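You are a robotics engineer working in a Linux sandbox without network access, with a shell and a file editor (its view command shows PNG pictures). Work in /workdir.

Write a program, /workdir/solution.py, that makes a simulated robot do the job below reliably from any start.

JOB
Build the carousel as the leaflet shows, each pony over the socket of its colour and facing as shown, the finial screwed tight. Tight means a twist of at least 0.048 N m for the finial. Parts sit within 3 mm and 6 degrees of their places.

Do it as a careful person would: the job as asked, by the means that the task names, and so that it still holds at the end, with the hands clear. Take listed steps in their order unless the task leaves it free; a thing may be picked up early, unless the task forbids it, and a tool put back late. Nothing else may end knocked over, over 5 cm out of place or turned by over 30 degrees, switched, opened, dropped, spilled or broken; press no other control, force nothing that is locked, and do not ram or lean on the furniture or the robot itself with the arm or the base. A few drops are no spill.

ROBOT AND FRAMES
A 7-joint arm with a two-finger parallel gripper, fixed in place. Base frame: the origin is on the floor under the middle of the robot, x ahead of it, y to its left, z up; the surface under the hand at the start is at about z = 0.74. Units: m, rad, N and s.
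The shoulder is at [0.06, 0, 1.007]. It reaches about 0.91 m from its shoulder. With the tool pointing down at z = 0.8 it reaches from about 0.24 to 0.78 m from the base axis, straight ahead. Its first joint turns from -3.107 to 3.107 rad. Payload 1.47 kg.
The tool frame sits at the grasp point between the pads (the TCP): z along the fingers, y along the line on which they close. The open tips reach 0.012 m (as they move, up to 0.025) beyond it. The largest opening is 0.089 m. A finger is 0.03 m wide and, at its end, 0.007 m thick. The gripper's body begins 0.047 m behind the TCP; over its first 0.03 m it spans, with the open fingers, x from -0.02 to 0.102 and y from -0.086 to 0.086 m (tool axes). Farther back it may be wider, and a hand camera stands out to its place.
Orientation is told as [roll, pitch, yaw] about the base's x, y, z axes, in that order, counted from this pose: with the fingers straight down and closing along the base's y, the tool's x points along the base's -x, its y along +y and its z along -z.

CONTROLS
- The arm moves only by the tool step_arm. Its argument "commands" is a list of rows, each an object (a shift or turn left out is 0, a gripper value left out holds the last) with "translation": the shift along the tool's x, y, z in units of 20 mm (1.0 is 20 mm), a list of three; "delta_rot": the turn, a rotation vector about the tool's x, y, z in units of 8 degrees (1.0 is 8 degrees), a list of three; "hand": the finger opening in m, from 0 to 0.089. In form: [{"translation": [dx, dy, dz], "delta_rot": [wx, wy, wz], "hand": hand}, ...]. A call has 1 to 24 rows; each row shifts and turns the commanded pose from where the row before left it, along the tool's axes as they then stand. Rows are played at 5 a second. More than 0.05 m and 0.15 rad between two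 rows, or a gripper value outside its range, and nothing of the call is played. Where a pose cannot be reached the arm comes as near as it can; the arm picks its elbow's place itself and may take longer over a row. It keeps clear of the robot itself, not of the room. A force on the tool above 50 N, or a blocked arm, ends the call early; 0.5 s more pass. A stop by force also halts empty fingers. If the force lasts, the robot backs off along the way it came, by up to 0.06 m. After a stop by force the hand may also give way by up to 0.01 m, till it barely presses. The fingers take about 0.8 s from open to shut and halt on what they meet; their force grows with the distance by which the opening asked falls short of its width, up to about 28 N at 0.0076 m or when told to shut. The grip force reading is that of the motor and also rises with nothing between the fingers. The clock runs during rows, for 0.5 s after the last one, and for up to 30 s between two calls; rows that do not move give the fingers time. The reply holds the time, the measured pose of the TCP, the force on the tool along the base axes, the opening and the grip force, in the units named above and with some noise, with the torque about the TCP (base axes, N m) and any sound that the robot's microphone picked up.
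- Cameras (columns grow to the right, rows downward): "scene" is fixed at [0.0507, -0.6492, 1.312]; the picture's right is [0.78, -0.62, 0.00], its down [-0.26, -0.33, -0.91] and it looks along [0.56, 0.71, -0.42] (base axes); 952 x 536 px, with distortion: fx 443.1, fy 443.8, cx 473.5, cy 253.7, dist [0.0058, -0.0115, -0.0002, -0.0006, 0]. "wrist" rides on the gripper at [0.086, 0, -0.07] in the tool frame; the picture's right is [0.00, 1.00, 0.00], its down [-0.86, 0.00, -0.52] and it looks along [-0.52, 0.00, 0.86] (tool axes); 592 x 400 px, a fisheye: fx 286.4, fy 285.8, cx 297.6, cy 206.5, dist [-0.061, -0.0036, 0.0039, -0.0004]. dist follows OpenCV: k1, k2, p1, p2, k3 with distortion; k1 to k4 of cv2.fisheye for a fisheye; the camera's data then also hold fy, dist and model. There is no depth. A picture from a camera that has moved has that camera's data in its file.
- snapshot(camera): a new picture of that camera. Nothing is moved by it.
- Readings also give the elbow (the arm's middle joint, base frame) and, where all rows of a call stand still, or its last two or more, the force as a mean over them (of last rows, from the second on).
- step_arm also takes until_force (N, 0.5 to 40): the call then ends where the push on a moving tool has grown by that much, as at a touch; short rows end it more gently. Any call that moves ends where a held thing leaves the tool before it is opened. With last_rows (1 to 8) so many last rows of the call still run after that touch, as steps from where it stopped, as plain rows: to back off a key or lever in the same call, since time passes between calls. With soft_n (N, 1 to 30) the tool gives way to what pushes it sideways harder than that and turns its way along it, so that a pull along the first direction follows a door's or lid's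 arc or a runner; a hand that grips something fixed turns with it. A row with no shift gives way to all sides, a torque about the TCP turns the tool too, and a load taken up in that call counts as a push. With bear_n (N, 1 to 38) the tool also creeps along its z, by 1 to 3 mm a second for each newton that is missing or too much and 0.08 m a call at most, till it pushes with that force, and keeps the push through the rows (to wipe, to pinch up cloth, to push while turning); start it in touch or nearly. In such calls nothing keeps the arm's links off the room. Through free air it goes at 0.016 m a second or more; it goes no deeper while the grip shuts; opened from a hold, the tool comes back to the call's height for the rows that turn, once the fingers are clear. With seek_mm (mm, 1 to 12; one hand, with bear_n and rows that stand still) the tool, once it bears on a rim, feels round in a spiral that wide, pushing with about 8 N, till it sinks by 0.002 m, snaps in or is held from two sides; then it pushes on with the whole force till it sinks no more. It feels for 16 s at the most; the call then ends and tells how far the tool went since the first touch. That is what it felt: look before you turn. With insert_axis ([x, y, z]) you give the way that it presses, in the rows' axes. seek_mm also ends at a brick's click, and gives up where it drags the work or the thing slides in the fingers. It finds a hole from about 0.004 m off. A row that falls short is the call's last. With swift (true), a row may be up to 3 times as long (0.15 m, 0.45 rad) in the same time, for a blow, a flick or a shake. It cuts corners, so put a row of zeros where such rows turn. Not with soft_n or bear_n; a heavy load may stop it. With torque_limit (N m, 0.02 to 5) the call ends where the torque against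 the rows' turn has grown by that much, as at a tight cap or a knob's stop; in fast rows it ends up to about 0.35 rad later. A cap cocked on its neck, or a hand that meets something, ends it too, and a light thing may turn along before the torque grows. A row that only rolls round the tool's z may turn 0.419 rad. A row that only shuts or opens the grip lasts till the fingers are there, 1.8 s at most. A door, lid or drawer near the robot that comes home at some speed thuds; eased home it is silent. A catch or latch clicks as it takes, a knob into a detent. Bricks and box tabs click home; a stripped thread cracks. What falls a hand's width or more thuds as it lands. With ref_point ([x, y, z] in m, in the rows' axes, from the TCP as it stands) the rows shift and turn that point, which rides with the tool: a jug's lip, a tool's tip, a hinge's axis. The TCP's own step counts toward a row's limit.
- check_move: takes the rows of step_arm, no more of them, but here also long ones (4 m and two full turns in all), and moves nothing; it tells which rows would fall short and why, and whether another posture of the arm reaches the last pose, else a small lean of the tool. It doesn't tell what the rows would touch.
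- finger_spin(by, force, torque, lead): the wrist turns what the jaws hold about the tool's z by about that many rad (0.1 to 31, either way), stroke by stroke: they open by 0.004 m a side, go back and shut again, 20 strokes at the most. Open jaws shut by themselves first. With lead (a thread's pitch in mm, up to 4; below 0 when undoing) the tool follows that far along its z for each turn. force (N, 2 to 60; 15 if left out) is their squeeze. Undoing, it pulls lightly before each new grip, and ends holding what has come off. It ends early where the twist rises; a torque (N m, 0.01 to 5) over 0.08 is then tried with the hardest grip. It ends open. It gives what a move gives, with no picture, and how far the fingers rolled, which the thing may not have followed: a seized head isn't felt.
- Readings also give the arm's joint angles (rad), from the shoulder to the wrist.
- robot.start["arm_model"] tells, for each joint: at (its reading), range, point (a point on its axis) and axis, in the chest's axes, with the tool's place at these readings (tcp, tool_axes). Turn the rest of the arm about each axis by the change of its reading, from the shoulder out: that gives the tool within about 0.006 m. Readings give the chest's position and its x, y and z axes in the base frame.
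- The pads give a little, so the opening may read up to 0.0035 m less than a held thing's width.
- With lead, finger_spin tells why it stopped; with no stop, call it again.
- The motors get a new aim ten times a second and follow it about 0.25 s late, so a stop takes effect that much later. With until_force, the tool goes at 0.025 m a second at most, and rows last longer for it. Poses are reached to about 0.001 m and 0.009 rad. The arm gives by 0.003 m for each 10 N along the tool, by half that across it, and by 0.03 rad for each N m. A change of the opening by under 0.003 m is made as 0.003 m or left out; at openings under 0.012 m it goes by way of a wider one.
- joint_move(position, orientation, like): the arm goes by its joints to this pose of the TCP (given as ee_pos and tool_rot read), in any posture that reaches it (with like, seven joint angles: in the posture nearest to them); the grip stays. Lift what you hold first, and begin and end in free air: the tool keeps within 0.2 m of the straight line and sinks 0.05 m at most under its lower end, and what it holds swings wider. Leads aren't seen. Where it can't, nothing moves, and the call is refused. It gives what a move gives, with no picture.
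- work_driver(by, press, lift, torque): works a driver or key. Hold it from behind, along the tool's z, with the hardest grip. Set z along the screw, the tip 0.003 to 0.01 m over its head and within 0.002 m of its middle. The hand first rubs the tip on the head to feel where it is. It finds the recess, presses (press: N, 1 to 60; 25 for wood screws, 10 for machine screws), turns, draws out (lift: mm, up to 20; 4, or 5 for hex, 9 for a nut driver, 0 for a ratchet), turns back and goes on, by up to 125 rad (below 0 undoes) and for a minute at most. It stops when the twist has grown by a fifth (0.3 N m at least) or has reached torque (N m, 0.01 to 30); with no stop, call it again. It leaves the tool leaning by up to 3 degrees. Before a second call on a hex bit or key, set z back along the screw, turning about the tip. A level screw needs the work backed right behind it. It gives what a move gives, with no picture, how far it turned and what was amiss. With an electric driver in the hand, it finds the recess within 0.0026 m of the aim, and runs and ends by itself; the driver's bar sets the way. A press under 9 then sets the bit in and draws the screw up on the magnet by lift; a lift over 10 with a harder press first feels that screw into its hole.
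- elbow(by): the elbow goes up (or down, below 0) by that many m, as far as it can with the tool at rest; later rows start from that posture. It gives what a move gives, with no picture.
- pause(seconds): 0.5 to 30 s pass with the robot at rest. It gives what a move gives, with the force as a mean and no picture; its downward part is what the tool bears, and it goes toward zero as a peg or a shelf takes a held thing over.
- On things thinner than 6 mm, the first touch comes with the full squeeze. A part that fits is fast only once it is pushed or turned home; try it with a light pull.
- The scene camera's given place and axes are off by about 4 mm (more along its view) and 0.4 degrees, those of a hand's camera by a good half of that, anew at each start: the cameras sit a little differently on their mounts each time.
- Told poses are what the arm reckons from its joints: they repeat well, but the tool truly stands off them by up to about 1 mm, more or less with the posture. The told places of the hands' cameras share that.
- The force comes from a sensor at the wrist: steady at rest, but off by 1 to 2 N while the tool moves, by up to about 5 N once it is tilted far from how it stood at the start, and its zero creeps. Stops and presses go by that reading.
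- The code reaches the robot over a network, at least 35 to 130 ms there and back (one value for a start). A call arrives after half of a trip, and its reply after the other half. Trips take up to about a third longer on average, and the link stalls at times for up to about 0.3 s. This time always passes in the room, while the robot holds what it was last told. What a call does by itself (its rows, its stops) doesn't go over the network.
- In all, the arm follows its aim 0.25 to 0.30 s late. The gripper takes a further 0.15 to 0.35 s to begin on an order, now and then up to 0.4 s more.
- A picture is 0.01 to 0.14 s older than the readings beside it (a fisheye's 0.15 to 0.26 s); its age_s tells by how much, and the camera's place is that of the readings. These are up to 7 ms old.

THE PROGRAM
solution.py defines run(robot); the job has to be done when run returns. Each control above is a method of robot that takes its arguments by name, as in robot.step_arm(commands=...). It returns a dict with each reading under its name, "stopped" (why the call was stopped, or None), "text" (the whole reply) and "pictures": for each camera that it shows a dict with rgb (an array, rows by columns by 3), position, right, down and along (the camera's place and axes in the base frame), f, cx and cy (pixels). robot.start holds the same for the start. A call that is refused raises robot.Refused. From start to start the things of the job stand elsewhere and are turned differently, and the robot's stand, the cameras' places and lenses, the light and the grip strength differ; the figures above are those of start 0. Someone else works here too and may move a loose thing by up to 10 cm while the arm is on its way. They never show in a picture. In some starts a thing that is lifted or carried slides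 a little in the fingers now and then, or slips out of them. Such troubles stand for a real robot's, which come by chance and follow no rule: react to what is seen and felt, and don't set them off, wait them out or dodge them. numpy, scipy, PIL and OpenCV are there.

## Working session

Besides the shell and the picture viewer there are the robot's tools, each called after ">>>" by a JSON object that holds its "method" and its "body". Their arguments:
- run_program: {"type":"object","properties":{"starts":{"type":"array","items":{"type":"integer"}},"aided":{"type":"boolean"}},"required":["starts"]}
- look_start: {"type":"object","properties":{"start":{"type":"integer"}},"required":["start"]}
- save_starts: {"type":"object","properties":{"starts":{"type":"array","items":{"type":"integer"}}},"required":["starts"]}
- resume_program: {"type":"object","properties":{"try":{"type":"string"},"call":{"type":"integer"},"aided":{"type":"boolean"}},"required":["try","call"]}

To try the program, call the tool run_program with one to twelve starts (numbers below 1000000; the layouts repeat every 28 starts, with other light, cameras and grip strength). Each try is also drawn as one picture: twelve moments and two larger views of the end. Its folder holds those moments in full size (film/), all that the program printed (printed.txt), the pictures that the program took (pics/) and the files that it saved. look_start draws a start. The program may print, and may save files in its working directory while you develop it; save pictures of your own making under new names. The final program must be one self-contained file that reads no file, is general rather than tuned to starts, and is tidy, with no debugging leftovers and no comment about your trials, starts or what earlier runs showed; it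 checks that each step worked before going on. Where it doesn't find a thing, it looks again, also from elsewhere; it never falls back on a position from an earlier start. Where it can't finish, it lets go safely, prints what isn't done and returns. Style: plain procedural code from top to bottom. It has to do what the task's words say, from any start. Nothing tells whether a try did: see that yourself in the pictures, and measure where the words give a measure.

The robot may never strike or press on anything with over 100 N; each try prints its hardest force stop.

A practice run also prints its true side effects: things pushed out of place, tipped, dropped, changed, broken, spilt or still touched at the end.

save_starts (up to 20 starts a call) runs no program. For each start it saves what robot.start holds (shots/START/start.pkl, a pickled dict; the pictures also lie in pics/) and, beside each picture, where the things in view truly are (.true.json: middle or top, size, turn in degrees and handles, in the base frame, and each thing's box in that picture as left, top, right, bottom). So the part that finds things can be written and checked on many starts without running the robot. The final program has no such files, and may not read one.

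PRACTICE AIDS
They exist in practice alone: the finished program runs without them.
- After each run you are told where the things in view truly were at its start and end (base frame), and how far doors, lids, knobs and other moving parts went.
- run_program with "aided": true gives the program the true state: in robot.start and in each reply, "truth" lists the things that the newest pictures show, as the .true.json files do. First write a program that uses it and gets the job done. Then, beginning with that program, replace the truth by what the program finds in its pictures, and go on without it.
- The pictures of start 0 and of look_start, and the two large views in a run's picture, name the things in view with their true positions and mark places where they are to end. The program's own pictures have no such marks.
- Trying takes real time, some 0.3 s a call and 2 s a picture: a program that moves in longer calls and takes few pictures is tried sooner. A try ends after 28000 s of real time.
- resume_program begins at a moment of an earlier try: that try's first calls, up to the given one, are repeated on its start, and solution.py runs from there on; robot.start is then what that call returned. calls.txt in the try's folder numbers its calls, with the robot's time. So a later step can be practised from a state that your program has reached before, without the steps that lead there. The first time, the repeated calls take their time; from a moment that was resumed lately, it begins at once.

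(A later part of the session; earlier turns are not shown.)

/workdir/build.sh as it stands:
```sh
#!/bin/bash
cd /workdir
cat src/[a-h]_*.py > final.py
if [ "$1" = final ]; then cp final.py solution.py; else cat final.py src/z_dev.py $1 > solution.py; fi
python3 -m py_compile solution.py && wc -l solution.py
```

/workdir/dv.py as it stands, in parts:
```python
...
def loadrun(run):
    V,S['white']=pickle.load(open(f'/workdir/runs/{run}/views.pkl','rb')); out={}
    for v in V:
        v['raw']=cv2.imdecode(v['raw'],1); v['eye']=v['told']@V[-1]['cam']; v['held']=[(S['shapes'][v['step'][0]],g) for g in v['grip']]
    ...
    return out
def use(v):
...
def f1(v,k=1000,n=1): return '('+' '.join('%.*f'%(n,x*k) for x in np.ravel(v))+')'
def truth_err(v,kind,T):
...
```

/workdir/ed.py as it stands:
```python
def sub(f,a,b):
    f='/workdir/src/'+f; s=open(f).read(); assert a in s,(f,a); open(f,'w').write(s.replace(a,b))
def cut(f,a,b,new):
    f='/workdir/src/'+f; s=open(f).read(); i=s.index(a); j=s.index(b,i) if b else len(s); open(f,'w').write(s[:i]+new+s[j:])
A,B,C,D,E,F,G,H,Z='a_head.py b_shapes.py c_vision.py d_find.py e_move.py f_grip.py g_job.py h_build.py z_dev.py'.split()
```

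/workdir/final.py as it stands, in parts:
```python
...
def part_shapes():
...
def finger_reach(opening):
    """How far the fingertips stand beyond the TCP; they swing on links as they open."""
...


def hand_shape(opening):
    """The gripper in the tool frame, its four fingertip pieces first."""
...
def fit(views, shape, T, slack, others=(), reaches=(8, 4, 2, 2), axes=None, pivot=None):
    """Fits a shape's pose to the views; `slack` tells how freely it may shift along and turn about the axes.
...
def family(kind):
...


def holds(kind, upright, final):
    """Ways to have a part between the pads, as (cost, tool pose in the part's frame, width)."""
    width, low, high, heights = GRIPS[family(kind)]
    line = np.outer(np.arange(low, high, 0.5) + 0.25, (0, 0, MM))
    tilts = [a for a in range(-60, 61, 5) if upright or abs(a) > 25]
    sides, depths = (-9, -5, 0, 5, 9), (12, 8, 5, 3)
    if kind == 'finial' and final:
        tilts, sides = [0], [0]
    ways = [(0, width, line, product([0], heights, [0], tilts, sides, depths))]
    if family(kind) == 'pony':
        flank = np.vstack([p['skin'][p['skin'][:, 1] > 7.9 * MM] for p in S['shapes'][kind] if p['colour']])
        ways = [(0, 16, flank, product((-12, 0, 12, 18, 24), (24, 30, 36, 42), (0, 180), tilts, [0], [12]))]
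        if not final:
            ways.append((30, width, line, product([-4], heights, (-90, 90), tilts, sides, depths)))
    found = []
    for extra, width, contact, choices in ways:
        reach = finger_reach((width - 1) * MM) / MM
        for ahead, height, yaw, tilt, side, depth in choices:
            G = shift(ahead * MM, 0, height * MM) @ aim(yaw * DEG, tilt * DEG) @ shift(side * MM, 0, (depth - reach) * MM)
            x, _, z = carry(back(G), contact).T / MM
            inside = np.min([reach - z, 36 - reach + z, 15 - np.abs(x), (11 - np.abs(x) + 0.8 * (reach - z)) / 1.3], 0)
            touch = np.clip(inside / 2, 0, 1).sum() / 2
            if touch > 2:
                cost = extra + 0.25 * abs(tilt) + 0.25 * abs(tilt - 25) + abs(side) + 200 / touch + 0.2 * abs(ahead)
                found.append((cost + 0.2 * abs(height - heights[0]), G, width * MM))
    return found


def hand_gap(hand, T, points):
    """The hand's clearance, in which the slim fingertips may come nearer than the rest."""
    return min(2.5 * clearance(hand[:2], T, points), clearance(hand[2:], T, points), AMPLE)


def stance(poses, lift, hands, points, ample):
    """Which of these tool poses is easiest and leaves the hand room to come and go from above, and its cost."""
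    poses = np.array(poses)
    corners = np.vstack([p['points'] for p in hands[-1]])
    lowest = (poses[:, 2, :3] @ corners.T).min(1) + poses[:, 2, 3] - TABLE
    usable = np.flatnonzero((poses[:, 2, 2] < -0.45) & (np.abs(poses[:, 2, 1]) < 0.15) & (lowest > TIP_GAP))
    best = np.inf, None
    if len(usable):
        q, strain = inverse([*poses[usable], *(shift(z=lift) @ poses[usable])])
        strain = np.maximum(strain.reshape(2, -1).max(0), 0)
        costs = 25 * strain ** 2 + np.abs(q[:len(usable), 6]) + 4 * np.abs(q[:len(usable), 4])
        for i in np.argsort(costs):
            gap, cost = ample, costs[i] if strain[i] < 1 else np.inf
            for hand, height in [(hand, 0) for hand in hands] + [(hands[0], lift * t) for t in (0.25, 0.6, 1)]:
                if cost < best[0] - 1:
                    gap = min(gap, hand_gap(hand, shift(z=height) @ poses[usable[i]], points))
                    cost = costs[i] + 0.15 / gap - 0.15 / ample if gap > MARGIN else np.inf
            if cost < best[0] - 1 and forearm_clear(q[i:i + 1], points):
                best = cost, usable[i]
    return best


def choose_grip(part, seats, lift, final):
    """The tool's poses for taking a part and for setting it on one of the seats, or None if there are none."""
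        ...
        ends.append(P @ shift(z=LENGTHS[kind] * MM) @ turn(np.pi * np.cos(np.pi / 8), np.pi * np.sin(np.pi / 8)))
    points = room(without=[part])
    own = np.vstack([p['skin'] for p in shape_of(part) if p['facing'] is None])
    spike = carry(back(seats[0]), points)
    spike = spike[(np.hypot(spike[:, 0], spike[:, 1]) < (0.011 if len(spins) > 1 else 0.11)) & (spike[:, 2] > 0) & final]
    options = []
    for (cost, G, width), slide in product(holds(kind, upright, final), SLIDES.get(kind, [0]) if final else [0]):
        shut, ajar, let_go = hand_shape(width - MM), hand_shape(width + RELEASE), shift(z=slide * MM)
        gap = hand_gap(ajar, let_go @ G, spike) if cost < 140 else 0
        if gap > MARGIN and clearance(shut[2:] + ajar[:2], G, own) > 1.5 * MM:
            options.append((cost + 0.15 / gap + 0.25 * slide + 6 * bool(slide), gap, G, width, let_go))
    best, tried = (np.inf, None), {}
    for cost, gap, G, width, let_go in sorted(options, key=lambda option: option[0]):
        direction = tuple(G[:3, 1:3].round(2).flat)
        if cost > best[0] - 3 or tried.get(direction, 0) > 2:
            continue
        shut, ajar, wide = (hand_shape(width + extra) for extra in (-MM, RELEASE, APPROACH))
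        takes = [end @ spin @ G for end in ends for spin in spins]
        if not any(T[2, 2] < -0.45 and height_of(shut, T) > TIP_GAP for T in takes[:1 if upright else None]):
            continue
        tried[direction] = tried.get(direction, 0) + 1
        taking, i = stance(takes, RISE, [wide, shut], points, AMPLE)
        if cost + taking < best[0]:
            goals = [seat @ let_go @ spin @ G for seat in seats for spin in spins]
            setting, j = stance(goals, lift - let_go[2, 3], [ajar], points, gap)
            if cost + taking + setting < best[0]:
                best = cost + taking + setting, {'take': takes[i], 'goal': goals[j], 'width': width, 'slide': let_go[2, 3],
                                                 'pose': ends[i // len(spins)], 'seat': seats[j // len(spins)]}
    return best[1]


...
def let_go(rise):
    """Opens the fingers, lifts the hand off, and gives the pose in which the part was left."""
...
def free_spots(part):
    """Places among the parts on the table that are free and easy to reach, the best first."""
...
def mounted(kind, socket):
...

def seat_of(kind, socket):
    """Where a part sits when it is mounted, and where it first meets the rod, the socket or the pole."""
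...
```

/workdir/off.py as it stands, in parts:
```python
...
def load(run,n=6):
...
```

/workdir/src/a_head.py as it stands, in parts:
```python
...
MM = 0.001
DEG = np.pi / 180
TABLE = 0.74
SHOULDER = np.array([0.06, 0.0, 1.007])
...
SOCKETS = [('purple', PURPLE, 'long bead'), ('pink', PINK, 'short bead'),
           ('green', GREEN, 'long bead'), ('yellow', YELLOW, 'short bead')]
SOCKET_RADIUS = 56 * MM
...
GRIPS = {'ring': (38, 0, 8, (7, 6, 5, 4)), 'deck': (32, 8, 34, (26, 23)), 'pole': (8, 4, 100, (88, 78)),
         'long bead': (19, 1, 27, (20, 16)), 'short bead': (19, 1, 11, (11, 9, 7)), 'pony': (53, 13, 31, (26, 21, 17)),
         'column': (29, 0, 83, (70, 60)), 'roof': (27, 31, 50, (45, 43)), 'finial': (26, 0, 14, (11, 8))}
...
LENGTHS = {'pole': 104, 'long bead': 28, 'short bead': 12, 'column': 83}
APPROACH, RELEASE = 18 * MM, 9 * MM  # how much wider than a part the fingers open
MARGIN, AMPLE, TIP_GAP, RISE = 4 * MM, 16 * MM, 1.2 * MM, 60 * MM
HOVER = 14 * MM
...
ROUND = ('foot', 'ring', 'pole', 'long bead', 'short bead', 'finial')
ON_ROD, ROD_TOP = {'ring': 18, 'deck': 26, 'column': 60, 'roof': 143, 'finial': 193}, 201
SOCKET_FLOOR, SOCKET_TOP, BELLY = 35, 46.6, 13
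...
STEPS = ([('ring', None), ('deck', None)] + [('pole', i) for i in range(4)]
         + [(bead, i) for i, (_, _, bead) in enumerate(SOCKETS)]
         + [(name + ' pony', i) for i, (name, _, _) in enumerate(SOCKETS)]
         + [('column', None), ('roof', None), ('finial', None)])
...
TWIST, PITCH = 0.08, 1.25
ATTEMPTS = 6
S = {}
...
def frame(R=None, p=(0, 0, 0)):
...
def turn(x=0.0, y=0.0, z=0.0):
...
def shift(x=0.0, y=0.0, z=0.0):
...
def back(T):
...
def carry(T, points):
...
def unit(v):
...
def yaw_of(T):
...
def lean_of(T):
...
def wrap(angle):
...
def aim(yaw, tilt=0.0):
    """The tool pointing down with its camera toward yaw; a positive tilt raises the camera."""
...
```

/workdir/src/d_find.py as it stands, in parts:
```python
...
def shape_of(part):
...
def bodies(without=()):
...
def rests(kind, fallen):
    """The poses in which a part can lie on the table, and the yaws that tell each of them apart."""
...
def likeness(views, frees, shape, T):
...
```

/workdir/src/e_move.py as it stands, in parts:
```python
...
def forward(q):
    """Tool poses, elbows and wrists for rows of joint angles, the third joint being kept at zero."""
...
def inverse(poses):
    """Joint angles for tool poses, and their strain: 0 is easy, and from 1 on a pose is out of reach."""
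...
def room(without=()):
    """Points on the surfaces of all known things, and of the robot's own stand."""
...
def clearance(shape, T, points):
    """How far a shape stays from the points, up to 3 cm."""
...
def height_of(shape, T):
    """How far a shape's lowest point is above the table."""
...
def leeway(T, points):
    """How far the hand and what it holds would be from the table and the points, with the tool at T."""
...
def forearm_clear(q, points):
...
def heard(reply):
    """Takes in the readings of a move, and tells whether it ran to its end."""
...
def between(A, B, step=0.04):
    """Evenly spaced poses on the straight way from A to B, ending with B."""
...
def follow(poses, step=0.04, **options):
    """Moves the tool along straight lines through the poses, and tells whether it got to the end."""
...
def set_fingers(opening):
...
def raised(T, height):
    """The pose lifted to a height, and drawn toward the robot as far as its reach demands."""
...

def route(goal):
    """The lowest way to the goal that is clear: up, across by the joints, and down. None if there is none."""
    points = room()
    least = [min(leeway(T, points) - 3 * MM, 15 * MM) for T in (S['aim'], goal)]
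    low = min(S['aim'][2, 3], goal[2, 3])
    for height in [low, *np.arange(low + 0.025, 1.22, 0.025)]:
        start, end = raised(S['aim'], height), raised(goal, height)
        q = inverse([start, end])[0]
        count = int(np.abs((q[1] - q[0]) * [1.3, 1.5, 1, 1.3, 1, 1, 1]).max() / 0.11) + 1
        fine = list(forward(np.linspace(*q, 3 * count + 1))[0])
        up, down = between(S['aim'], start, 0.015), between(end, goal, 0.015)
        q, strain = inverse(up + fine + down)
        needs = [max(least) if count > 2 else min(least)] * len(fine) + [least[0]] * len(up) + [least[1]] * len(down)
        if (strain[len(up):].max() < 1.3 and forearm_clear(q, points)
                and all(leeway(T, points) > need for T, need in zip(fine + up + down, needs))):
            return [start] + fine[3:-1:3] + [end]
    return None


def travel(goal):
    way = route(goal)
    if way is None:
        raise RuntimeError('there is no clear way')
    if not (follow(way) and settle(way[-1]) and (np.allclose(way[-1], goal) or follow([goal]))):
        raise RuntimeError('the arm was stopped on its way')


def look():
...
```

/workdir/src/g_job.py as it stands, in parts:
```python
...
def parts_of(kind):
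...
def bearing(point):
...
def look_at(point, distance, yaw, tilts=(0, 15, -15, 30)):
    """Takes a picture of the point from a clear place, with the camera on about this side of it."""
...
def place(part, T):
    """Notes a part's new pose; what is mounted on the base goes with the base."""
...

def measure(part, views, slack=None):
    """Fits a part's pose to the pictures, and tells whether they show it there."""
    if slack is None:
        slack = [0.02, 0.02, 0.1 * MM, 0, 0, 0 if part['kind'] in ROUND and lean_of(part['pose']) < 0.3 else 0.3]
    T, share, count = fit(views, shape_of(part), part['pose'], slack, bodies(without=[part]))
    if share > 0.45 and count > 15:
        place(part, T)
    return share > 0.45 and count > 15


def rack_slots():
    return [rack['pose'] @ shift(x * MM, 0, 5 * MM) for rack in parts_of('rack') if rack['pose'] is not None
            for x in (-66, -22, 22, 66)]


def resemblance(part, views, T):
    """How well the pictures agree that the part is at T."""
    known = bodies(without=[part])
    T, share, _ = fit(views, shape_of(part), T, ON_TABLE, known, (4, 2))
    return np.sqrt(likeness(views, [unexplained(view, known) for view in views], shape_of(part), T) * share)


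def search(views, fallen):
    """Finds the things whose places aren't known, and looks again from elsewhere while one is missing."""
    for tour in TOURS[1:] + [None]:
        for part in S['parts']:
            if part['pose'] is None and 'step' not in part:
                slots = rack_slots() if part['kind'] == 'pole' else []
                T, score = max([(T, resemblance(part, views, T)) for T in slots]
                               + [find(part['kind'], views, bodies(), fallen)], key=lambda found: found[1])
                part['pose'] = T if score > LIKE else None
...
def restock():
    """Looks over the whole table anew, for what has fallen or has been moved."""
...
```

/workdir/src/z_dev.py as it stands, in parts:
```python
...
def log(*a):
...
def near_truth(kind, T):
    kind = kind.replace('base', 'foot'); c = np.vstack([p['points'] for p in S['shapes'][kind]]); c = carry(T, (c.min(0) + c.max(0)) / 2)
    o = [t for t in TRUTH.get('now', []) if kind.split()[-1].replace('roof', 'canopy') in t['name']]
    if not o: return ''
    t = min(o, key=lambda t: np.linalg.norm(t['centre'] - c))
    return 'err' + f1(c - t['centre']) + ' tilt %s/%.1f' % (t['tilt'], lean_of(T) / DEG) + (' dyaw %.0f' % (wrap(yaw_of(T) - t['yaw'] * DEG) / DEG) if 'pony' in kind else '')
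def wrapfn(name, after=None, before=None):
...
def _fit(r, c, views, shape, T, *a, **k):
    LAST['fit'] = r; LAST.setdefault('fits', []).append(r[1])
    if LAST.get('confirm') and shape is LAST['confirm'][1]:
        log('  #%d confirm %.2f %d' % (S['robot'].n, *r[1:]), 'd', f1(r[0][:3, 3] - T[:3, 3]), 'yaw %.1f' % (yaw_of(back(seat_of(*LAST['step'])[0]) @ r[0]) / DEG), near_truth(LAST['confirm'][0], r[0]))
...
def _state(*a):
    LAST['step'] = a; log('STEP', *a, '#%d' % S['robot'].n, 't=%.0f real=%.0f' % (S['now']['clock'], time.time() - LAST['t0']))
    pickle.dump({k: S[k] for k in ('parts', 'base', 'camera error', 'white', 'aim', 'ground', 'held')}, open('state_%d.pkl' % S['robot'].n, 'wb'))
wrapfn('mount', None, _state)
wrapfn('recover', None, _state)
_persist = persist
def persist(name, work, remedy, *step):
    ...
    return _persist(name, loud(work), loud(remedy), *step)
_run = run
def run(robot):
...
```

View /workdir/v/a.png

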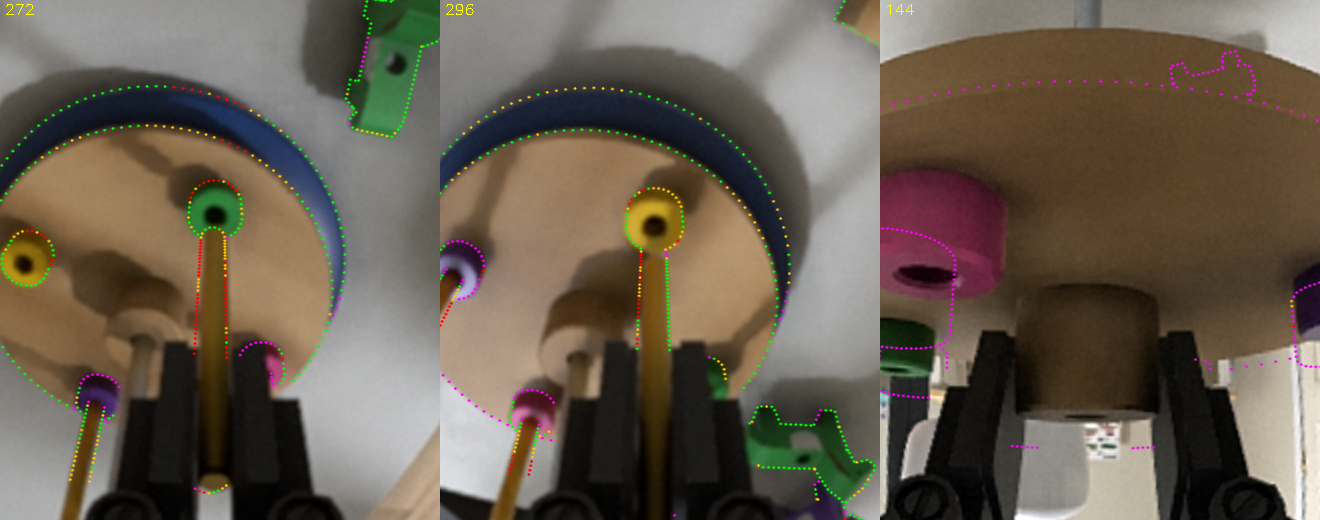

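```bash
cd /workdir && cat >> dv.py <<'E'
def state(run,n):
    S.update(pickle.load(open(f'/workdir/runs/{run}/state_{n}.pkl','rb'))); S['opening']=0.04; S['tool']=S['aim']
E
cat > t11.py <<'E'
exec(open('dv.py').read())
state('012_start16',497)
part=parts_of('finial')[0]; seat,entry=seat_of('finial',None); print(part['pose'][:3,3])
spots=free_spots(part); print(spots)
seats=[shift(*spots[0], TABLE) @ turn(z=a*DEG) for a in (0,)]
plan=choose_grip(part,seats,RISE,False); goal=shift(z=RISE)@plan['take']
state('012_start16',502); 
print(S['aim'][:3,3],inverse([S['aim'],goal]),goal[:3,3], leeway(goal,room()),leeway(S['aim'],room()))
pts=room()
for h in (0.85,0.9,0.95,1.0,1.05,1.1):
    a,b=raised(S['aim'],h),raised(goal,h); q=inverse([a,b])[0]; fine=list(forward(np.linspace(*q,10))[0]); down=between(b,goal,0.015)
    print(h,inverse(fine)[1].max(),inverse(down)[1].max(),min(leeway(T,pts) for T in fine),min(leeway(T,pts) for T in down),forearm_clear(inverse(fine+down)[0],pts))
E
python3 t11.py
```

```text
[0.22 0.23 0.74]
[array([0.16, 0.47]), array([0.09, 0.48]), array([0.52, 0.12])]
[0.22 0.23 0.89] (array([[ 0.95, -0.6 ,  0.  ,  2.79,  0.  ,  0.95, -0.01],
       [ 0.95, -0.11,  0.  ,  2.58, -0.  ,  1.03, -0.  ]]), array([0.82, 0.  ])) [0.22 0.23 0.83] 0.01395483018096863 0.03
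0.85 0.8158770780613829 2.6651134375294656e-12 0.008589432080215967 0.007931963508995638 True
0.9 0.7749544289506506 8.063126088476404e-12 0.03 0.0073423696924378445 True
0.95 0.5788471017231578 1.8975417513161426e-11 0.03 0.0074939350588991704 True
1.0 0.5788471017231583 3.4324008642644545e-11 0.03 0.007340163153812945 True
1.05 0.578847101723158 5.136668521290971e-11 0.03 0.007061003250239353 True
1.1 0.5788471017231569 5.912969554368553e-11 0.03 0.0073395824857539205 True
```

```bash
cd /workdir && python3 - <<'E'
from ed import *
cut(E,"def route(goal):","def travel(goal):",'''def ascent(T, height, points):
    """The upper end of a clear way from T up to the height, plumb if that can be; None if there is no way."""
    need = min(leeway(T, points) - 3 * MM, 8 * MM)
    for slant in np.array([(0, 0), (1, 0), (-1, 0), (0, 1), (0, -1)]) * 0.6 * max(height - T[2, 3], 0):
        way = between(T, raised(shift(*slant) @ T, height), 0.015)
        if inverse(way[-1:])[1][0] < 1.3 and all(leeway(pose, points) > need for pose in way):
            return way[-1]
    return None


def route(goal):
    """The lowest way to the goal that is clear: up, across by the joints, and down. None if there is none."""
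    points = room()
    least = [min(leeway(T, points) - 3 * MM, 15 * MM) for T in (S['aim'], goal)]
    low = min(S['aim'][2, 3], goal[2, 3])
    for height in np.arange(low, 1.22, 0.025):
        start, end = ascent(S['aim'], height, points), ascent(goal, height, points)
        if start is None or end is None:
            continue
        q = inverse([start, end])[0]
        count = int(np.abs((q[1] - q[0]) * [1.3, 1.5, 1, 1.3, 1, 1, 1]).max() / 0.11) + 1
        across = list(forward(np.linspace(*q, 3 * count + 1))[0])
        q, strain = inverse(across + between(end, goal, 0.015))
        need = max(least) if count > 2 else min(least)
        if strain.max() < 1.3 and forearm_clear(q, points) and all(leeway(T, points) > need for T in across):
            return [start] + across[3:-1:3] + [end]
    return None


''')
cut(F,"def holds(","def hand_gap",'''def holds(kind, upright, final):
    """Ways to have a part between the pads, as (cost, tool pose in the part's frame, width)."""
    width, low, high, heights = GRIPS[family(kind)]
    line = np.outer(np.arange(low, high, 0.5) + 0.25, (0, 0, MM))
    tilts = [a for a in range(-60, 61, 5) if upright or abs(a) > 25] + ([] if upright or final else [-90, -75, 75, 90])
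    sides, depths = (-9, -5, 0, 5, 9), (12, 8, 5, 3)
    if kind == 'finial' and final:
        tilts, sides, depths = [0], [0], [8, 7]
    if kind == 'pole' and not final:
        heights += (52,)
    ways = [(0, width, line, np.eye(4), product([0], heights, [0], tilts, sides, depths))]
    if family(kind) == 'pony':
        flank = np.vstack([p['skin'][p['skin'][:, 1] > 7.9 * MM] for p in S['shapes'][kind] if p['colour']])
        ways = [(0, 16, flank, np.eye(4), product((-12, 0, 12, 18, 24), (24, 30, 36, 42), (0, 180), tilts, [0], [12]))]
        if not final:
            ways.append((30, width, line, np.eye(4), product([-4], heights, (-90, 90), tilts, sides, depths)))
    if kind.endswith('bead') and not upright and not final:
        end_on = shift(z=LENGTHS[kind] / 2 * MM) @ turn(x=90 * DEG)
        ways.append((30, LENGTHS[kind], carry(end_on, line - line.mean(0)), end_on,
                     product([0], [0], (0, 180), [0], sides, [7])))
    found = []
    for extra, width, contact, lie, choices in ways:
        reach = finger_reach((width - 1) * MM) / MM
        for ahead, height, yaw, tilt, side, depth in choices:
            G = (lie @ shift(ahead * MM, 0, height * MM) @ aim(yaw * DEG, tilt * DEG)
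                 @ shift(side * MM, 0, (depth - reach) * MM))
            x, _, z = carry(back(G), contact).T / MM
            inside = np.min([reach - z, 36 - reach + z, 15 - np.abs(x), (11 - np.abs(x) + 0.8 * (reach - z)) / 1.3], 0)
            touch = np.clip(inside / 2, 0, 1).sum() / 2
            if touch > 2:
                cost = extra + 0.25 * abs(tilt) + 0.25 * abs(tilt - 25) + abs(side) + 200 / touch + 0.2 * abs(ahead)
                found.append((cost + 0.2 * abs(height - heights[0]), G, width * MM))
    return found


def stand_off(T, distance, width):
    """The tool drawn back from a grip: upward, but along its fingers where they are under a pony's chin and tail."""
    return T @ shift(z=-distance) if width > 0.045 else shift(z=distance) @ T


''')
sub(A,"'pony': (53, 13, 31, (26, 21, 17))","'pony': (53, 13, 23, (20, 17, 14))")
sub(F,"""            for hand, height in [(hand, 0) for hand in hands] + [(hands[0], lift * t) for t in (0.25, 0.6, 1)]:
                if cost < best[0] - 1:
                    gap = min(gap, hand_gap(hand, shift(z=height) @ poses[usable[i]], points))
""","""            T = poses[usable[i]]
            way = [shift(z=lift * t) @ T for t in (0.25, 0.6, 1)] + [stand_off(T, 0.045, width)]
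            for hand, pose in [(hand, T) for hand in hands] + [(hands[0], pose) for pose in way]:
                if cost < best[0] - 1:
                    gap = min(gap, hand_gap(hand, pose, points))
""")
sub(F,"def stance(poses, lift, hands, points, ample):","def stance(poses, lift, width, extras, points, ample):")
sub(F,"    poses = np.array(poses)\n    corners","    poses, hands = np.array(poses), [hand_shape(width + extra) for extra in extras]\n    corners")
sub(F,"        shut, ajar, wide = (hand_shape(width + extra) for extra in (-MM, RELEASE, APPROACH))\n","        shut = hand_shape(width - MM)\n")
sub(F,"stance(takes, RISE, [wide, shut], points, AMPLE)","stance(takes, RISE, width, (APPROACH, -MM), points, AMPLE)")
sub(F,"stance(goals, lift - let_go[2, 3], [ajar], points, gap)","stance(goals, lift - let_go[2, 3], width, (RELEASE, -MM), points, gap)")
sub(F,"if cost < 140 else 0","if cost < 160 else 0")

cut(G,"def measure(part","def rack_slots",'''def measure(part, views, slack=None):
    """Fits a part's pose to the pictures, and tells whether they show it there."""
    if slack is None:
        upright = lean_of(part['pose']) < 0.3
        loose = 0.4 * MM if part['kind'] == 'pole' and upright else 5 * MM
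        slack = [loose, loose, 0.1 * MM, 0, 0, 0 if part['kind'] in ROUND and upright else 0.3]
    T, share, count = fit(views, shape_of(part), part['pose'], slack, bodies(without=[part]))
    if share > 0.45 and count > 15:
        place(part, T)
    return share > 0.45 and count > 15


def gone(part, view):
    """Whether the picture has a good sight of the part's place and does not show it there."""
    others = bodies(without=[part])
    _, share, count = fit([view], shape_of(part), part['pose'], [MM, MM, MM, 0, 0, 0], others, (4, 2))
    return count > 25 and share < 0.15


def measure_pole(pole, seat, views):
    """Finds how a pole leans in its socket, which has play; gives the share of its outline that was seen."""
    others, slack = bodies(without=[pole]), [0.3 * MM, 0.3 * MM, 0.2 * MM, 0.015, 0.015, 0]
    leans = [(0, 0)] + [(r * np.cos(a), r * np.sin(a)) for r, count in ((2.3 * DEG, 6), (4.6 * DEG, 12))
                        for a in np.arange(count) * 2 * np.pi / count]
    fits = [fit(views, shape_of(pole), seat @ turn(*lean), slack, others, (4, 2, 2)) for lean in leans]
    pole['pose'], share, _ = max(fits, key=lambda found: found[1] - lean_of(found[0]))
    return share


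''')
E
cat > t12.py <<'E'
exec(open('dv.py').read())
for run in sys.argv[1:]:
  V=loadrun(run); ns=sorted(V); out=[]
  for k,n in enumerate(ns):
    v=V[n]
    if v['grip'] and v['step'][1] is not None and v['step'][0]!='pole' and v['tool'][2,3]>0.88:
        prev=[V[m] for m in ns[:k] if not V[m]['grip'] and np.linalg.norm(V[m]['tool'][:2,3]-v['tool'][:2,3])<0.12 and V[m]['step']!=v['step']][-1]
        use(prev); use(v); S['base']=[p for p in S['parts'] if p['kind']=='base'][0]
        pole=mounted('pole',v['step'][1]); seat=seat_of('pole',v['step'][1])[0]; s=''
        for views in ([v],[prev],[v,prev]):
            t0=time.time(); sh=measure_pole(pole,seat,views); e,t=truth_err(v,'pole',pole['pose']); s+=' | %.2f lean %.1f %s'%(sh,lean_of(pole['pose'])/DEG,f1(e[:2]))
        print(n,v['step'][0][:5],'true',t['tilt'],s,'%.1fs'%(time.time()-t0))
E
python3 t12.py 012_start2 012_start9 012_start16
```

```text
326 long  true 3  | 0.51 lean 1.5 (1.8 -1.4) | 0.95 lean 1.7 (1.0 -0.3) | 0.80 lean 2.3 (0.3 -0.5) 0.2s
432 long  true 5  | 0.64 lean 4.2 (0.9 -1.9) | 0.97 lean 1.7 (-0.1 3.0) | 0.69 lean 6.7 (-4.9 2.1) 0.2s
531 long  true 4  | 0.00 lean 0.0 (-2.2 -3.3) | 0.40 lean 5.0 (0.0 0.8) | 0.31 lean 4.0 (-3.9 0.2) 0.2s
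645 long  true 0  | 0.00 lean 0.0 (1.6 -2.0) | 0.84 lean 1.3 (1.2 -0.1) | 0.84 lean 1.3 (1.2 -0.1) 0.2s
670 short true 1  | 0.80 lean 3.7 (3.7 0.1) | 0.92 lean 0.8 (0.8 -1.0) | 0.83 lean 0.9 (0.7 -0.8) 0.2s
698 long  true 5  | 0.91 lean 1.9 (0.5 1.8) | 0.79 lean 3.1 (-2.0 -0.4) | 0.85 lean 3.9 (0.8 -0.5) 0.2s
768 short true 4  | 0.94 lean 4.6 (3.8 -0.5) | 0.93 lean 1.1 (2.4 -4.6) | 0.93 lean 4.1 (1.3 -0.4) 0.2s
238 long  true 0  | 0.00 lean 0.0 (0.5 -1.2) | 0.92 lean 0.3 (0.5 -0.9) | 0.92 lean 0.3 (0.5 -0.9) 0.2s
265 short true 5  | 0.71 lean 4.3 (0.7 -1.4) | 0.93 lean 5.0 (-1.1 -1.1) | 0.80 lean 4.1 (0.1 -1.1) 0.2s
298 long  true 0  | 0.95 lean 0.7 (0.6 -0.8) | 0.97 lean 0.3 (0.4 -1.2) | 0.96 lean 0.8 (0.5 -0.9) 0.2s
324 short true 0  | 0.94 lean 0.7 (0.3 -0.3) | 0.98 lean 0.5 (0.9 -0.6) | 0.94 lean 0.5 (0.2 -0.5) 0.2s
351 purpl true 0  | 0.86 lean 0.3 (-0.2 -0.8) | 1.00 lean 0.1 (0.4 -0.4) | 0.90 lean 0.8 (0.2 -1.4) 0.2s
235 long  true 0  | 0.61 lean 2.0 (0.4 -0.2) | 0.94 lean 0.2 (-1.1 0.0) | 0.75 lean 0.1 (-1.1 0.2) 0.2s
261 short true 0  | 0.65 lean 3.7 (-3.4 2.8) | 0.97 lean 0.6 (-0.8 0.4) | 0.82 lean 0.2 (-1.2 0.5) 0.2s
287 long  true 0  | 1.00 lean 1.1 (-0.8 0.4) | 1.00 lean 0.7 (-1.4 0.8) | 0.98 lean 0.8 (-1.3 -0.1) 0.2s
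313 short true 0  | 0.85 lean 0.2 (-1.3 0.2) | 0.88 lean 0.3 (-1.8 -0.0) | 0.86 lean 0.2 (-1.2 -0.1) 0.2s
344 purpl true 0  | 0.86 lean 0.3 (-1.3 -0.2) | 1.00 lean 0.3 (-1.2 -0.1) | 0.92 lean 0.3 (-1.2 -0.2) 0.2s
370 pink  true 0  | 0.67 lean 0.4 (-1.5 -0.1) | 0.98 lean 0.8 (-0.8 0.2) | 0.84 lean 0.7 (-0.9 0.2) 0.2s
396 green true 0  | 0.88 lean 0.1 (-1.6 -0.2) | 1.00 lean 0.3 (-1.4 -0.1) | 0.92 lean 0.2 (-1.5 -0.3) 0.2s
425 yello true 0  | 0.94 lean 0.1 (-1.8 0.3) | 0.83 lean 0.4 (-1.8 0.6) | 0.83 lean 0.2 (-1.6 0.4) 0.2s
```

```bash
cd /workdir && cat > src/h_build.py <<'E'


# ---------------------------------------------------------------- handling

def grasp(part, plan):
    """Looks at the part from close by, and shuts the fingers on it."""
    part['pose'] = plan['pose']
    set_fingers(plan['width'] + APPROACH)
    views = []
    if plan['take'][2, 0] < -0.2:
        views.append(look_at(part['pose'][:3, 3], 0.2, yaw_of(plan['take']), (15, 0, 30)))
    travel(shift(z=RISE) @ plan['take'])
    views.append(look())
    if not measure(part, views) or gone(part, views[-1]):
        raise RuntimeError('it is not where it was')
    take = part['pose'] @ back(plan['pose']) @ plan['take']
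    if not (follow([stand_off(take, 0.04, plan['width'])]) and follow([take], 5 * MM, until_force=6)):
        raise RuntimeError('the hand met something')
    set_fingers(0)
    if abs(S['opening'] - plan['width'] + MM) > 4 * MM:
        set_fingers(plan['width'] + RELEASE)
        follow([stand_off(take, 0.04, plan['width'])], 0.02)
        raise RuntimeError('the fingers missed it')
    grip = back(S['tool']) @ part['pose']
    grip[1, 3] = (back(take) @ part['pose'])[1, 3]
    S.update({'held': [(shape_of(part), grip)], 'in hand': part, 'width': S['opening']})
    part['pose'] = None


def pick(part, plan):
    grasp(part, plan)
    take = S['aim']
    if not (follow([shift(z=0.02) @ take], 5 * MM) and follow([shift(z=RISE) @ take])):
        raise RuntimeError('it does not come free')


def check_hold(view):
    """Measures how the part lies in the fingers, in which it may have slid down."""
    shape, grip = S['held'][0]
    kind, T = S['in hand']['kind'], view['tool'] @ grip
    across = unit(np.cross(view['tool'][:3, 1], T[:3, 2]))
    axes = np.column_stack([across, np.cross(T[:3, 2], across), T[:3, 2]])
    spin = {'deck': 0.1, 'column': 0.05, 'roof': 0.05}.get(kind, 0.002)
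    swing = 0.002 if kind in ROUND else 0.02
    pads = carry(view['tool'], np.array([0, 0, 0.015]))
    best = -1
    for sunk in (0, 3, 6, 9, 12) if kind != 'ring' else (0,):
        slack = [0.2 * MM, 0.2 * MM, MM, 0.002, swing, spin]
        slid, share, _ = fit([view], shape, shift(z=-sunk * MM) @ T, slack, bodies(), axes=axes, pivot=pads)
        if share - 0.15 * bool(sunk) > best:
            best, S['held'] = share - 0.15 * bool(sunk), [(shape, back(view['tool']) @ slid)]


def let_go(rise):
    """Opens the fingers and lifts the hand off."""
    S['held'] = []
    set_fingers(S['width'] + MM + RELEASE)
    away = stand_off(S['aim'], 0.04, S['width'])
    follow([away, shift(z=max(S['aim'][2, 3] + rise - away[2, 3], 0)) @ away], 0.02)


def free_spots(part):
    """Places among the parts on the table that are free and easy to reach, the best first."""
    r, a = (v.ravel() for v in np.meshgrid(np.arange(0.34, 0.66, 0.02), np.arange(-60, 120, 3) * DEG))
    spots = SHOULDER[:2] + np.column_stack([r * np.cos(a), r * np.sin(a)])
    outside = np.maximum((spots @ S['ground'][:, :2].T + S['ground'][:, 2]).max(1), 0)
    gaps = cdist(spots, room(without=[part])[::3, :2]).min(1) - max(p['radius'] for p in shape_of(part))
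    start = S['aim'] if part['pose'] is None else part['pose']
    costs = (np.abs(r - 0.48) + 0.2 * np.linalg.norm(spots - start[:2, 3], axis=1)
             + 5 * np.maximum(0.08 - gaps, 0) + 5 * outside)
    best = []
    for i in np.argsort(costs):
        if len(best) < 3 and gaps[i] > 0.02 and outside[i] < 0.02 and all(
                np.linalg.norm(spots[i] - other) > 0.07 for other in best):
            best.append(spots[i])
    return best


def put_down(seat):
    """Sets the held part on the table."""
    travel(shift(z=0.03) @ seat @ back(S['held'][0][1]))
    check_hold(look())
    follow([shift(z=-8 * MM) @ seat @ back(S['held'][0][1])], 1.6 * MM, until_force=3)
    let_go(RISE)
    S['in hand']['pose'] = seat


def stage(part, seat):
    """Moves a part that can't be mounted from where it lies to a better place, upright if that can be done."""
    lying = shift(*-part['pose'][:2, 3]) @ part['pose']
    spots = free_spots(part)
    choices = []
    if part['kind'] != 'pole':
        choices += [[shift(*spot, TABLE) @ turn(z=yaw_of(seat) + bearing(spot) - bearing(seat[:3, 3]) + a * DEG)
                     for a in yaws] for yaws in ((0, -25, 25), range(0, 360, 45)) for spot in spots]
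    if lean_of(lying) > 20 * DEG:
        choices += [[shift(*spot) @ turn(z=a * DEG) @ lying for a in range(0, 360, 45)] for spot in spots]
    for seats in choices:
        plan = choose_grip(part, seats, RISE, False)
        if plan:
            pick(part, plan)
            return put_down(plan['goal'] @ back(plan['take']) @ plan['pose'])
    raise RuntimeError('there is no way to take it')


def free_hand():
    """Gets the hand empty and into free air, whatever it was doing."""
    for _ in range(10):
        if leeway(S['aim'], room()) > 0.012 or not follow([raised(S['aim'], S['aim'][2, 3] + 0.02)], 5 * MM, until_force=10):
            break
    if S['held']:
        part, grip = S['in hand'], S['held'][0][1]
        rests_ = rests(part['kind'], part['kind'] == 'pole')[:1]
        seats = [shift(*spot) @ turn(z=a * DEG) @ rest for spot in free_spots(part) for a in range(0, 360, 30)
                 for rest in rests_]
        if part['kind'] == 'pole':
            seats = [seat @ turn(z=a * DEG) for seat in seats for a in range(0, 360, 15)]
        i = stance([seat @ back(grip) for seat in seats], RISE, S['width'], (RELEASE,), room(), AMPLE)[1]
        if i is None:
            let_go(RISE)
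        else:
            put_down(seats[i])


# ---------------------------------------------------------------- assembling

def mounted(kind, socket):
    return next((part for part in S['parts'] if part.get('step') == (kind, socket)), None)


def seat_of(kind, socket):
    """Where a part sits when it is mounted, and where it first meets the rod, the socket or the pole."""
    base = S['base']['pose']
    if socket is None:
        return base @ shift(z=ON_ROD[kind] * MM), base @ shift(z=ROD_TOP * MM)
    base = base @ turn(z=socket * 90 * DEG) @ shift(SOCKET_RADIUS) @ turn(z=90 * DEG)
    if kind == 'pole':
        return base @ shift(z=SOCKET_FLOOR * MM), base @ shift(z=SOCKET_TOP * MM)
    top = frame(base[:3, :3], carry(mounted('pole', socket)['pose'], np.array([0, 0, LENGTHS['pole'] * MM])))
    if family(kind) == 'pony':
        return base @ shift(z=(SOCKET_TOP + LENGTHS[SOCKETS[socket][2]] - BELLY) * MM), top @ shift(z=-BELLY * MM)
    return base @ shift(z=SOCKET_TOP * MM), top


def tool_for(seat, plan):
    """The tool pose near the planned one that puts the held part on the seat."""
    grip = S['held'][0][1]
    if family(S['in hand']['kind']) != 'pony':
        seat = seat @ turn(z=yaw_of(back(seat) @ plan['goal'] @ grip))
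    return seat @ back(grip)


def sight_pole(socket):
    """Looks at a mounted pole from two sides, to tell where its top is."""
    outward = yaw_of(S['base']['pose']) + socket * 90 * DEG
    point = carry(seat_of('pole', socket)[0], np.array([0, 0, 0.07]))
    sides = sorted((outward - 45 * DEG, outward + 45 * DEG), key=lambda yaw: abs(wrap(yaw - yaw_of(S['aim']))))
    views = [look_at(point, 0.19, yaw, (-10, 0, 15)) for yaw in sides]
    if not measure(S['base'], views):
        raise RuntimeError('the carousel is not where it was')
    measure_pole(mounted('pole', socket), seat_of('pole', socket)[0], views)


def line_up(kind, socket, plan):
    """Brings the held part over its way in, and measures both of them there."""
    travel(shift(z=HOVER) @ tool_for(seat_of(kind, socket)[1], plan))
    view = look()
    check_hold(view)
    if gone(S['base'], view):
        raise RuntimeError('the carousel is not where it was')
    measure(S['base'], [view], [0.3 * MM, 0.3 * MM, 0.1 * MM, 0, 0, 0.01 * (S['base']['kind'] == 'base')])


def thread(kind, socket, plan):
    """Feels for the way in, first at the entry and then in rings round it; gives the offset that worked."""
    on_pole = socket is not None and kind != 'pole'
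    rings = ((0, 2), (2, 6)) if on_pole else ((0, 1), (2.2, 6), (4.4, 11))
    for radius, angle in [(r * MM, a * 2 * np.pi / count) for r, count in rings for a in range(count)]:
        aside = shift(radius * np.cos(angle), radius * np.sin(angle))
        entry = aside @ tool_for(seat_of(kind, socket)[1], plan)
        follow([shift(z=S['aim'][2, 3] - entry[2, 3]) @ entry])
        if follow([shift(z=-9 * MM) @ entry], 1.6 * MM, until_force=3):
            return aside
        follow([shift(z=(HOVER if on_pole else 5 * MM)) @ S['aim']])
        if on_pole:
            sight_pole(socket)
            line_up(kind, socket, plan)
    raise RuntimeError('it finds no way in')


def lower(kind, goal):
    """Lowers a threaded part to the goal; the parts that would drag the light foot along are not pressed."""
    if goal[2, 3] + 4 * MM > S['aim'][2, 3] or follow([shift(z=4 * MM) @ goal], 5 * MM, until_force=8):
        follow([shift(z=(0.5 if kind in ('ring', 'deck') else -3) * MM) @ goal], 1.2 * MM, until_force=3)


def screw_down(seat):
    """Turns the finial, which stands on the rod between the fingers, till it stops twice at the twist asked for."""
    S['held'] = []
    stops = 0
    for _ in range(14):
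        reply = S['robot'].finger_spin(by=2 * np.pi, force=15, torque=TWIST, lead=PITCH)
        heard(reply)
        stops = stops + 1 if 'torque asked' in (reply.get('stopped') or '') else 0
        S['aim'] = S['tool']
        follow([shift(z=max(S['tool'][2, 3] - seat[2, 3], 0)) @ seat])
        if stops > 1:
            break
    S['tight'] = stops > 1
    follow([shift(z=RISE) @ S['aim']], 0.02)


def confirm(part, kind, socket):
    """Looks from up to three sides whether the part is on its seat, and notes it as mounted if it sits right."""
    base, shape = S['base'], shape_of(part)
    side = yaw_of(S['tool']) if socket is None else yaw_of(base['pose']) + socket * 90 * DEG
    for turned in (0, 70, -70):
        part['pose'] = seat_of(kind, socket)[0]
        view = look_at(carry(part['pose'], shape[0]['centre']), 0.22, side + turned * DEG, (-10, 5, 20))
        part['pose'] = None
        measure(base, [view])
        seat = seat_of(kind, socket)[0]
        if kind == 'pole':
            T, share, count = seat, measure_pole(part, seat, [view]), 100
        else:
            poses = [seat @ shift(z=-TABLE + rise * MM) @ T for T in rests(kind, False)
                     for rise in ((0, 4, 8) if kind == 'finial' else (0,))]
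            T = max(poses, key=lambda T: likeness([view], [view['clear']], shape, T))
            T, share, count = fit([view], shape, T, [0.4 * MM, 0.4 * MM, 2 * MM, 0.005, 0.005, 0.3 * (kind not in ROUND)],
                                  bodies())
        off = back(seat) @ T
        if count > 15 and share > 0.4 and np.linalg.norm(off[:3, 3]) < (10 if kind == 'finial' else 3) * MM:
            part['pose'] = seat @ shift(z=off[2, 3] * (kind == 'finial')) @ turn(z=yaw_of(off))
            if kind == 'deck':
                base.update(kind='base', pose=part['pose'] @ shift(z=-ON_ROD['deck'] * MM))
                part['pose'] = None
            if {'pony': abs(yaw_of(off)) < 4 * DEG, 'finial': S['tight'] and off[2, 3] < 2.5 * MM}.get(family(kind), True):
                part['step'] = kind, socket
            return True
    part['pose'] = None
    return False


def plan_for(spare, seat, lift):
    """One of the spare parts and a grip that takes it to the seat; the part is first moved if there is none."""
    for _ in range(4):
        for part in spare:
            plan = choose_grip(part, [seat], lift, True)
            if plan:
                return part, plan
        spare = spare[1:] + spare[:1]
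        stage(spare[0], seat)
    raise RuntimeError('there is no grip that serves')


def mount(kind, socket):
    """Fetches a part and puts it on; one that is already on its rod or pole is only turned."""
    spare = [part for part in parts_of(kind) if 'step' not in part and part['pose'] is not None]
    if not spare:
        raise RuntimeError('it is nowhere to be seen')
    if socket is not None and kind != 'pole':
        sight_pole(socket)
    seat, entry = seat_of(kind, socket)
    threaded = np.linalg.norm(spare[0]['pose'][:3, 3] - seat[:3, 3]) < 12 * MM
    part, plan = plan_for(spare, seat, entry[2, 3] - seat[2, 3] + HOVER)
    if threaded:
        grasp(part, plan)
    else:
        pick(part, plan)
        line_up(kind, socket, plan)
    if kind == 'finial':
        seat, entry = (tool_for(T, plan) for T in seat_of(kind, socket))
        if not threaded:
            follow([shift(z=S['aim'][2, 3] - entry[2, 3]) @ entry])
            follow([shift(z=-8 * MM) @ entry], MM, until_force=2)
        screw_down(seat)
    else:
        aside = np.eye(4) if threaded else thread(kind, socket, plan)
        lower(kind, aside @ shift(z=plan['slide']) @ tool_for(seat_of(kind, socket)[0], plan))
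        let_go(entry[2, 3] + HOVER + 0.01 - (S['aim'] @ S['held'][0][1])[2, 3])
    if not confirm(part, kind, socket):
        raise RuntimeError('it is not on its seat')


def recover(kind, socket):
    """Frees the hand and finds out how things stand now."""
    free_hand()
    lost = [part for part in parts_of(kind) if part['pose'] is None and 'step' not in part]
    near = np.linalg.norm(S['aim'][:2, 3] - seat_of(kind, socket)[0][:2, 3]) < 0.08
    if not (lost and near and confirm(lost[0], kind, socket)):
        restock()


def attempt(name, work, *step):
    """Does a piece of work, and tells whether it went without a setback."""
    try:
        work(*step)
    except (RuntimeError, S['robot'].Refused) as trouble:
        print(f'{name}: {trouble}')
        return False
    return True


def run(robot):
    S.update({'robot': robot, 'hands': {}, 'held': [], 'parts': [], 'shapes': part_shapes(),
              'camera error': np.eye(4), 'tight': False})
    heard(robot.start)
    S['aim'] = S['tool']
    if not any(attempt('taking stock', take_stock) for _ in range(3)):
        print('Nothing is built: the parts were not found.')
        return
    for i, (kind, socket) in enumerate(STEPS):
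        for _ in range(ATTEMPTS):
            if not mounted(kind, socket) and not attempt(kind, mount, kind, socket):
                attempt(kind, recover, kind, socket)
        if not mounted(kind, socket):
            attempt('letting go', free_hand)
            print('Not mounted:', ', '.join(name for name, _ in STEPS[i:]))
            return
    print('The carousel is built and the finial is tight.')
E
python3 - <<'E'
from ed import *
cut(Z,"_persist = persist","_run = run","""_attempt = attempt
def attempt(name, work, *step):
    def g(*a):
        try: return work(*a)
        except (RuntimeError, S['robot'].Refused) as e:
            log('!!! #%d' % S['robot'].n, name, str(e)[:200]); raise
    return _attempt(name, g, *step)
wrapfn('measure_pole', lambda r, c, pole, seat, views: log('  #%d pole %.2f' % (S['robot'].n, r), near_truth('pole', pole['pose'])))
""")
sub(Z,"if LAST.get('confirm') and shape is LAST['confirm'][1]:","if LAST.get('confirm') and shape is LAST['confirm'][1] and LAST['confirm'][0] != 'pole':")
sub(Z,"if kind.split()[-1].replace('roof', 'canopy') in t['name']]","if kind.split()[-1].replace('roof', 'canopy') in t['name'] and 'stand' not in t['name']]")
sub(Z,"'ground', 'held')}","'ground', 'held', 'tight')}")
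E
./build.sh; cat > t11.py <<'E'
exec(open('dv.py').read())
def trial(run,n,kind,socket):
    state(run,n); seat,entry=seat_of(kind,socket)
    part=[p for p in parts_of(kind) if 'step' not in p and p['pose'] is not None][0]
    print(run,kind,f1(part['pose'][:3,3]),lean_of(part['pose'])/DEG)
    def pk(p,plan): 
        print('  pick w',plan['width'],'tilt take %.0f goal %.0f'%(np.arccos(-plan['take'][2,2])/DEG,np.arccos(-plan['goal'][2,2])/DEG),f1((back(plan['take'])@plan['pose'])[:3,3]), route(shift(z=RISE)@plan['take']) is not None); S['in hand']=p
    def pd(T): print('  put',f1(T[:3,3]),lean_of(T)/DEG); S['in hand']['pose']=T
    globals().update(pick=pk,put_down=pd); t0=time.time()
    try: p,plan=plan_for([part],seat,entry[2,3]-seat[2,3]+HOVER); pk(p,plan)
    except RuntimeError as e: print('  FAIL',e)
    print('  %.0fs'%(time.time()-t0))
if __name__=='__main__':
  trial('012_start16',497,'finial',None)
  trial('012_start0',359,'purple pony',0)
  trial('012_start2',844,'short bead',3)
  trial('012_start9',368,'pink pony',1)
E
ls runs/012_start9 | tr '\n' ' '; python3 t11.py
```

```text
1429 solution.py
calls.txt film film.png log.txt pics printed.txt solution.py state_121.pkl state_147.pkl state_173.pkl state_197.pkl state_222.pkl state_249.pkl state_282.pkl state_308.pkl state_334.pkl state_368.pkl state_395.pkl state_421.pkl state_447.pkl state_473.pkl state_499.pkl state_55.pkl state_87.pkl views.pkl 012_start16 finial (222.5 228.2 740.0) 0.0
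  pick w 0.026000000000000002 tilt take 20 goal 20 (8.8 0.0 27.2) True
  put (135.1 474.1 740.0) 0.0
  pick w 0.026000000000000002 tilt take 0 goal 0 (0.0 0.0 28.9) True
  2s
012_start0 purple pony (704.3 -390.6 740.0) 0.0
  FAIL there is no way to take it
  15s
012_start2 short bead (483.5 340.2 749.3) 89.9999999996625
  pick w 0.012 tilt take 0 goal 0 (-5.0 6.0 17.9) True
  put (232.0 448.1 749.3) 89.9999999996625
  pick w 0.019 tilt take 40 goal 40 (-0.4 -0.0 24.5) True
  put (232.0 448.1 749.3) 89.9999999996625
  pick w 0.019 tilt take 40 goal 40 (-0.4 0.0 24.5) True
  put (232.0 448.1 749.3) 89.9999999996625
  pick w 0.019 tilt take 40 goal 40 (-0.4 0.0 24.5) True
  put (232.0 448.1 749.3) 89.99999999966252
  FAIL there is no grip that serves
  53s
012_start9 pink pony (664.8 514.6 740.0) 0.0
  FAIL there is no way to take it
  18s
```

```bash
cd /workdir && cat > t13.py <<'E'
exec(open('dv.py').read())
from collections import Counter
for kind,up,w in (('pink pony',True,0.053),('short bead',False,0.019)):
    own=np.vstack([p['skin'] for p in S['shapes'][kind] if p['facing'] is None])
    best={}
    for cost,G,width in holds(kind,up,False):
        if abs(width-w)>1e-4: continue
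        shut,ajar=hand_shape(width-MM),hand_shape(width+RELEASE)
        t=round(np.arcsin(G[2,0])/DEG)
        c=clearance(shut[2:]+ajar[:2],G,own)
        h=height_of(shut,shift(z=TABLE)@G)
        hl=max(height_of(shut,R@turn(z=a*DEG)@G) for R in rests(kind,True)[-2:] for a in ([0] if up else range(0,360,15)) if (R@turn(z=a*DEG)@G)[2,2]<-0.45 and abs((R@turn(z=a*DEG)@G)[2,1])<0.15 ) if 27<abs(t) and (not up or 1) else -1
        b=best.setdefault(t,[0,0,0,0,999]); b[0]+=1; b[1]+=c>1.5*MM; b[2]+=(c>1.5*MM and h>TIP_GAP); b[3]+=(c>1.5*MM and h>TIP_GAP and hl>TIP_GAP)
        if c>1.5*MM and h>TIP_GAP and (up or hl>TIP_GAP): b[4]=min(b[4],round(cost))
    print(kind,{k:[int(x) for x in v] for k,v in best.items()})
E
python3 t13.py
```

```text
pink pony {-60: [120, 48, 0, 0, 999], -55: [120, 40, 0, 0, 999], -50: [120, 32, 0, 0, 999], -45: [120, 16, 0, 0, 999], -40: [120, 8, 0, 0, 999], -35: [120, 0, 0, 0, 999], -30: [120, 0, 0, 0, 999], -25: [120, 0, 0, 0, 999], -20: [120, 0, 0, 0, 999], -15: [120, 0, 0, 0, 999], -10: [120, 0, 0, 0, 999], -5: [120, 0, 0, 0, 999], 0: [120, 0, 0, 0, 999], 5: [120, 0, 0, 0, 999], 10: [120, 0, 0, 0, 999], 15: [120, 0, 0, 0, 999], 20: [120, 0, 0, 0, 999], 25: [120, 0, 0, 0, 999], 30: [120, 0, 0, 0, 999], 35: [120, 0, 0, 0, 999], 40: [120, 8, 0, 0, 999], 45: [120, 16, 0, 0, 999], 50: [120, 32, 4, 4, 80], 55: [120, 40, 4, 4, 79], 60: [120, 48, 2, 0, 76]}
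short bead {-60: [60, 60, 0, 0, 999], -55: [60, 60, 0, 0, 999], -50: [60, 60, 0, 0, 999], -45: [60, 60, 11, 0, 999], -40: [60, 60, 13, 0, 999], -35: [60, 60, 13, 0, 999], -30: [60, 60, 13, 0, 999], 30: [60, 60, 13, 0, 999], 35: [60, 60, 13, 0, 999], 40: [60, 60, 13, 0, 999], 45: [60, 60, 12, 0, 999], 50: [60, 60, 13, 0, 999], 55: [60, 60, 12, 0, 999], 60: [60, 60, 12, 0, 999], -90: [60, 60, 0, 0, 999], -75: [60, 60, 0, 0, 999], 75: [60, 60, 0, 0, 999], 90: [60, 60, 0, 0, 999]}
```

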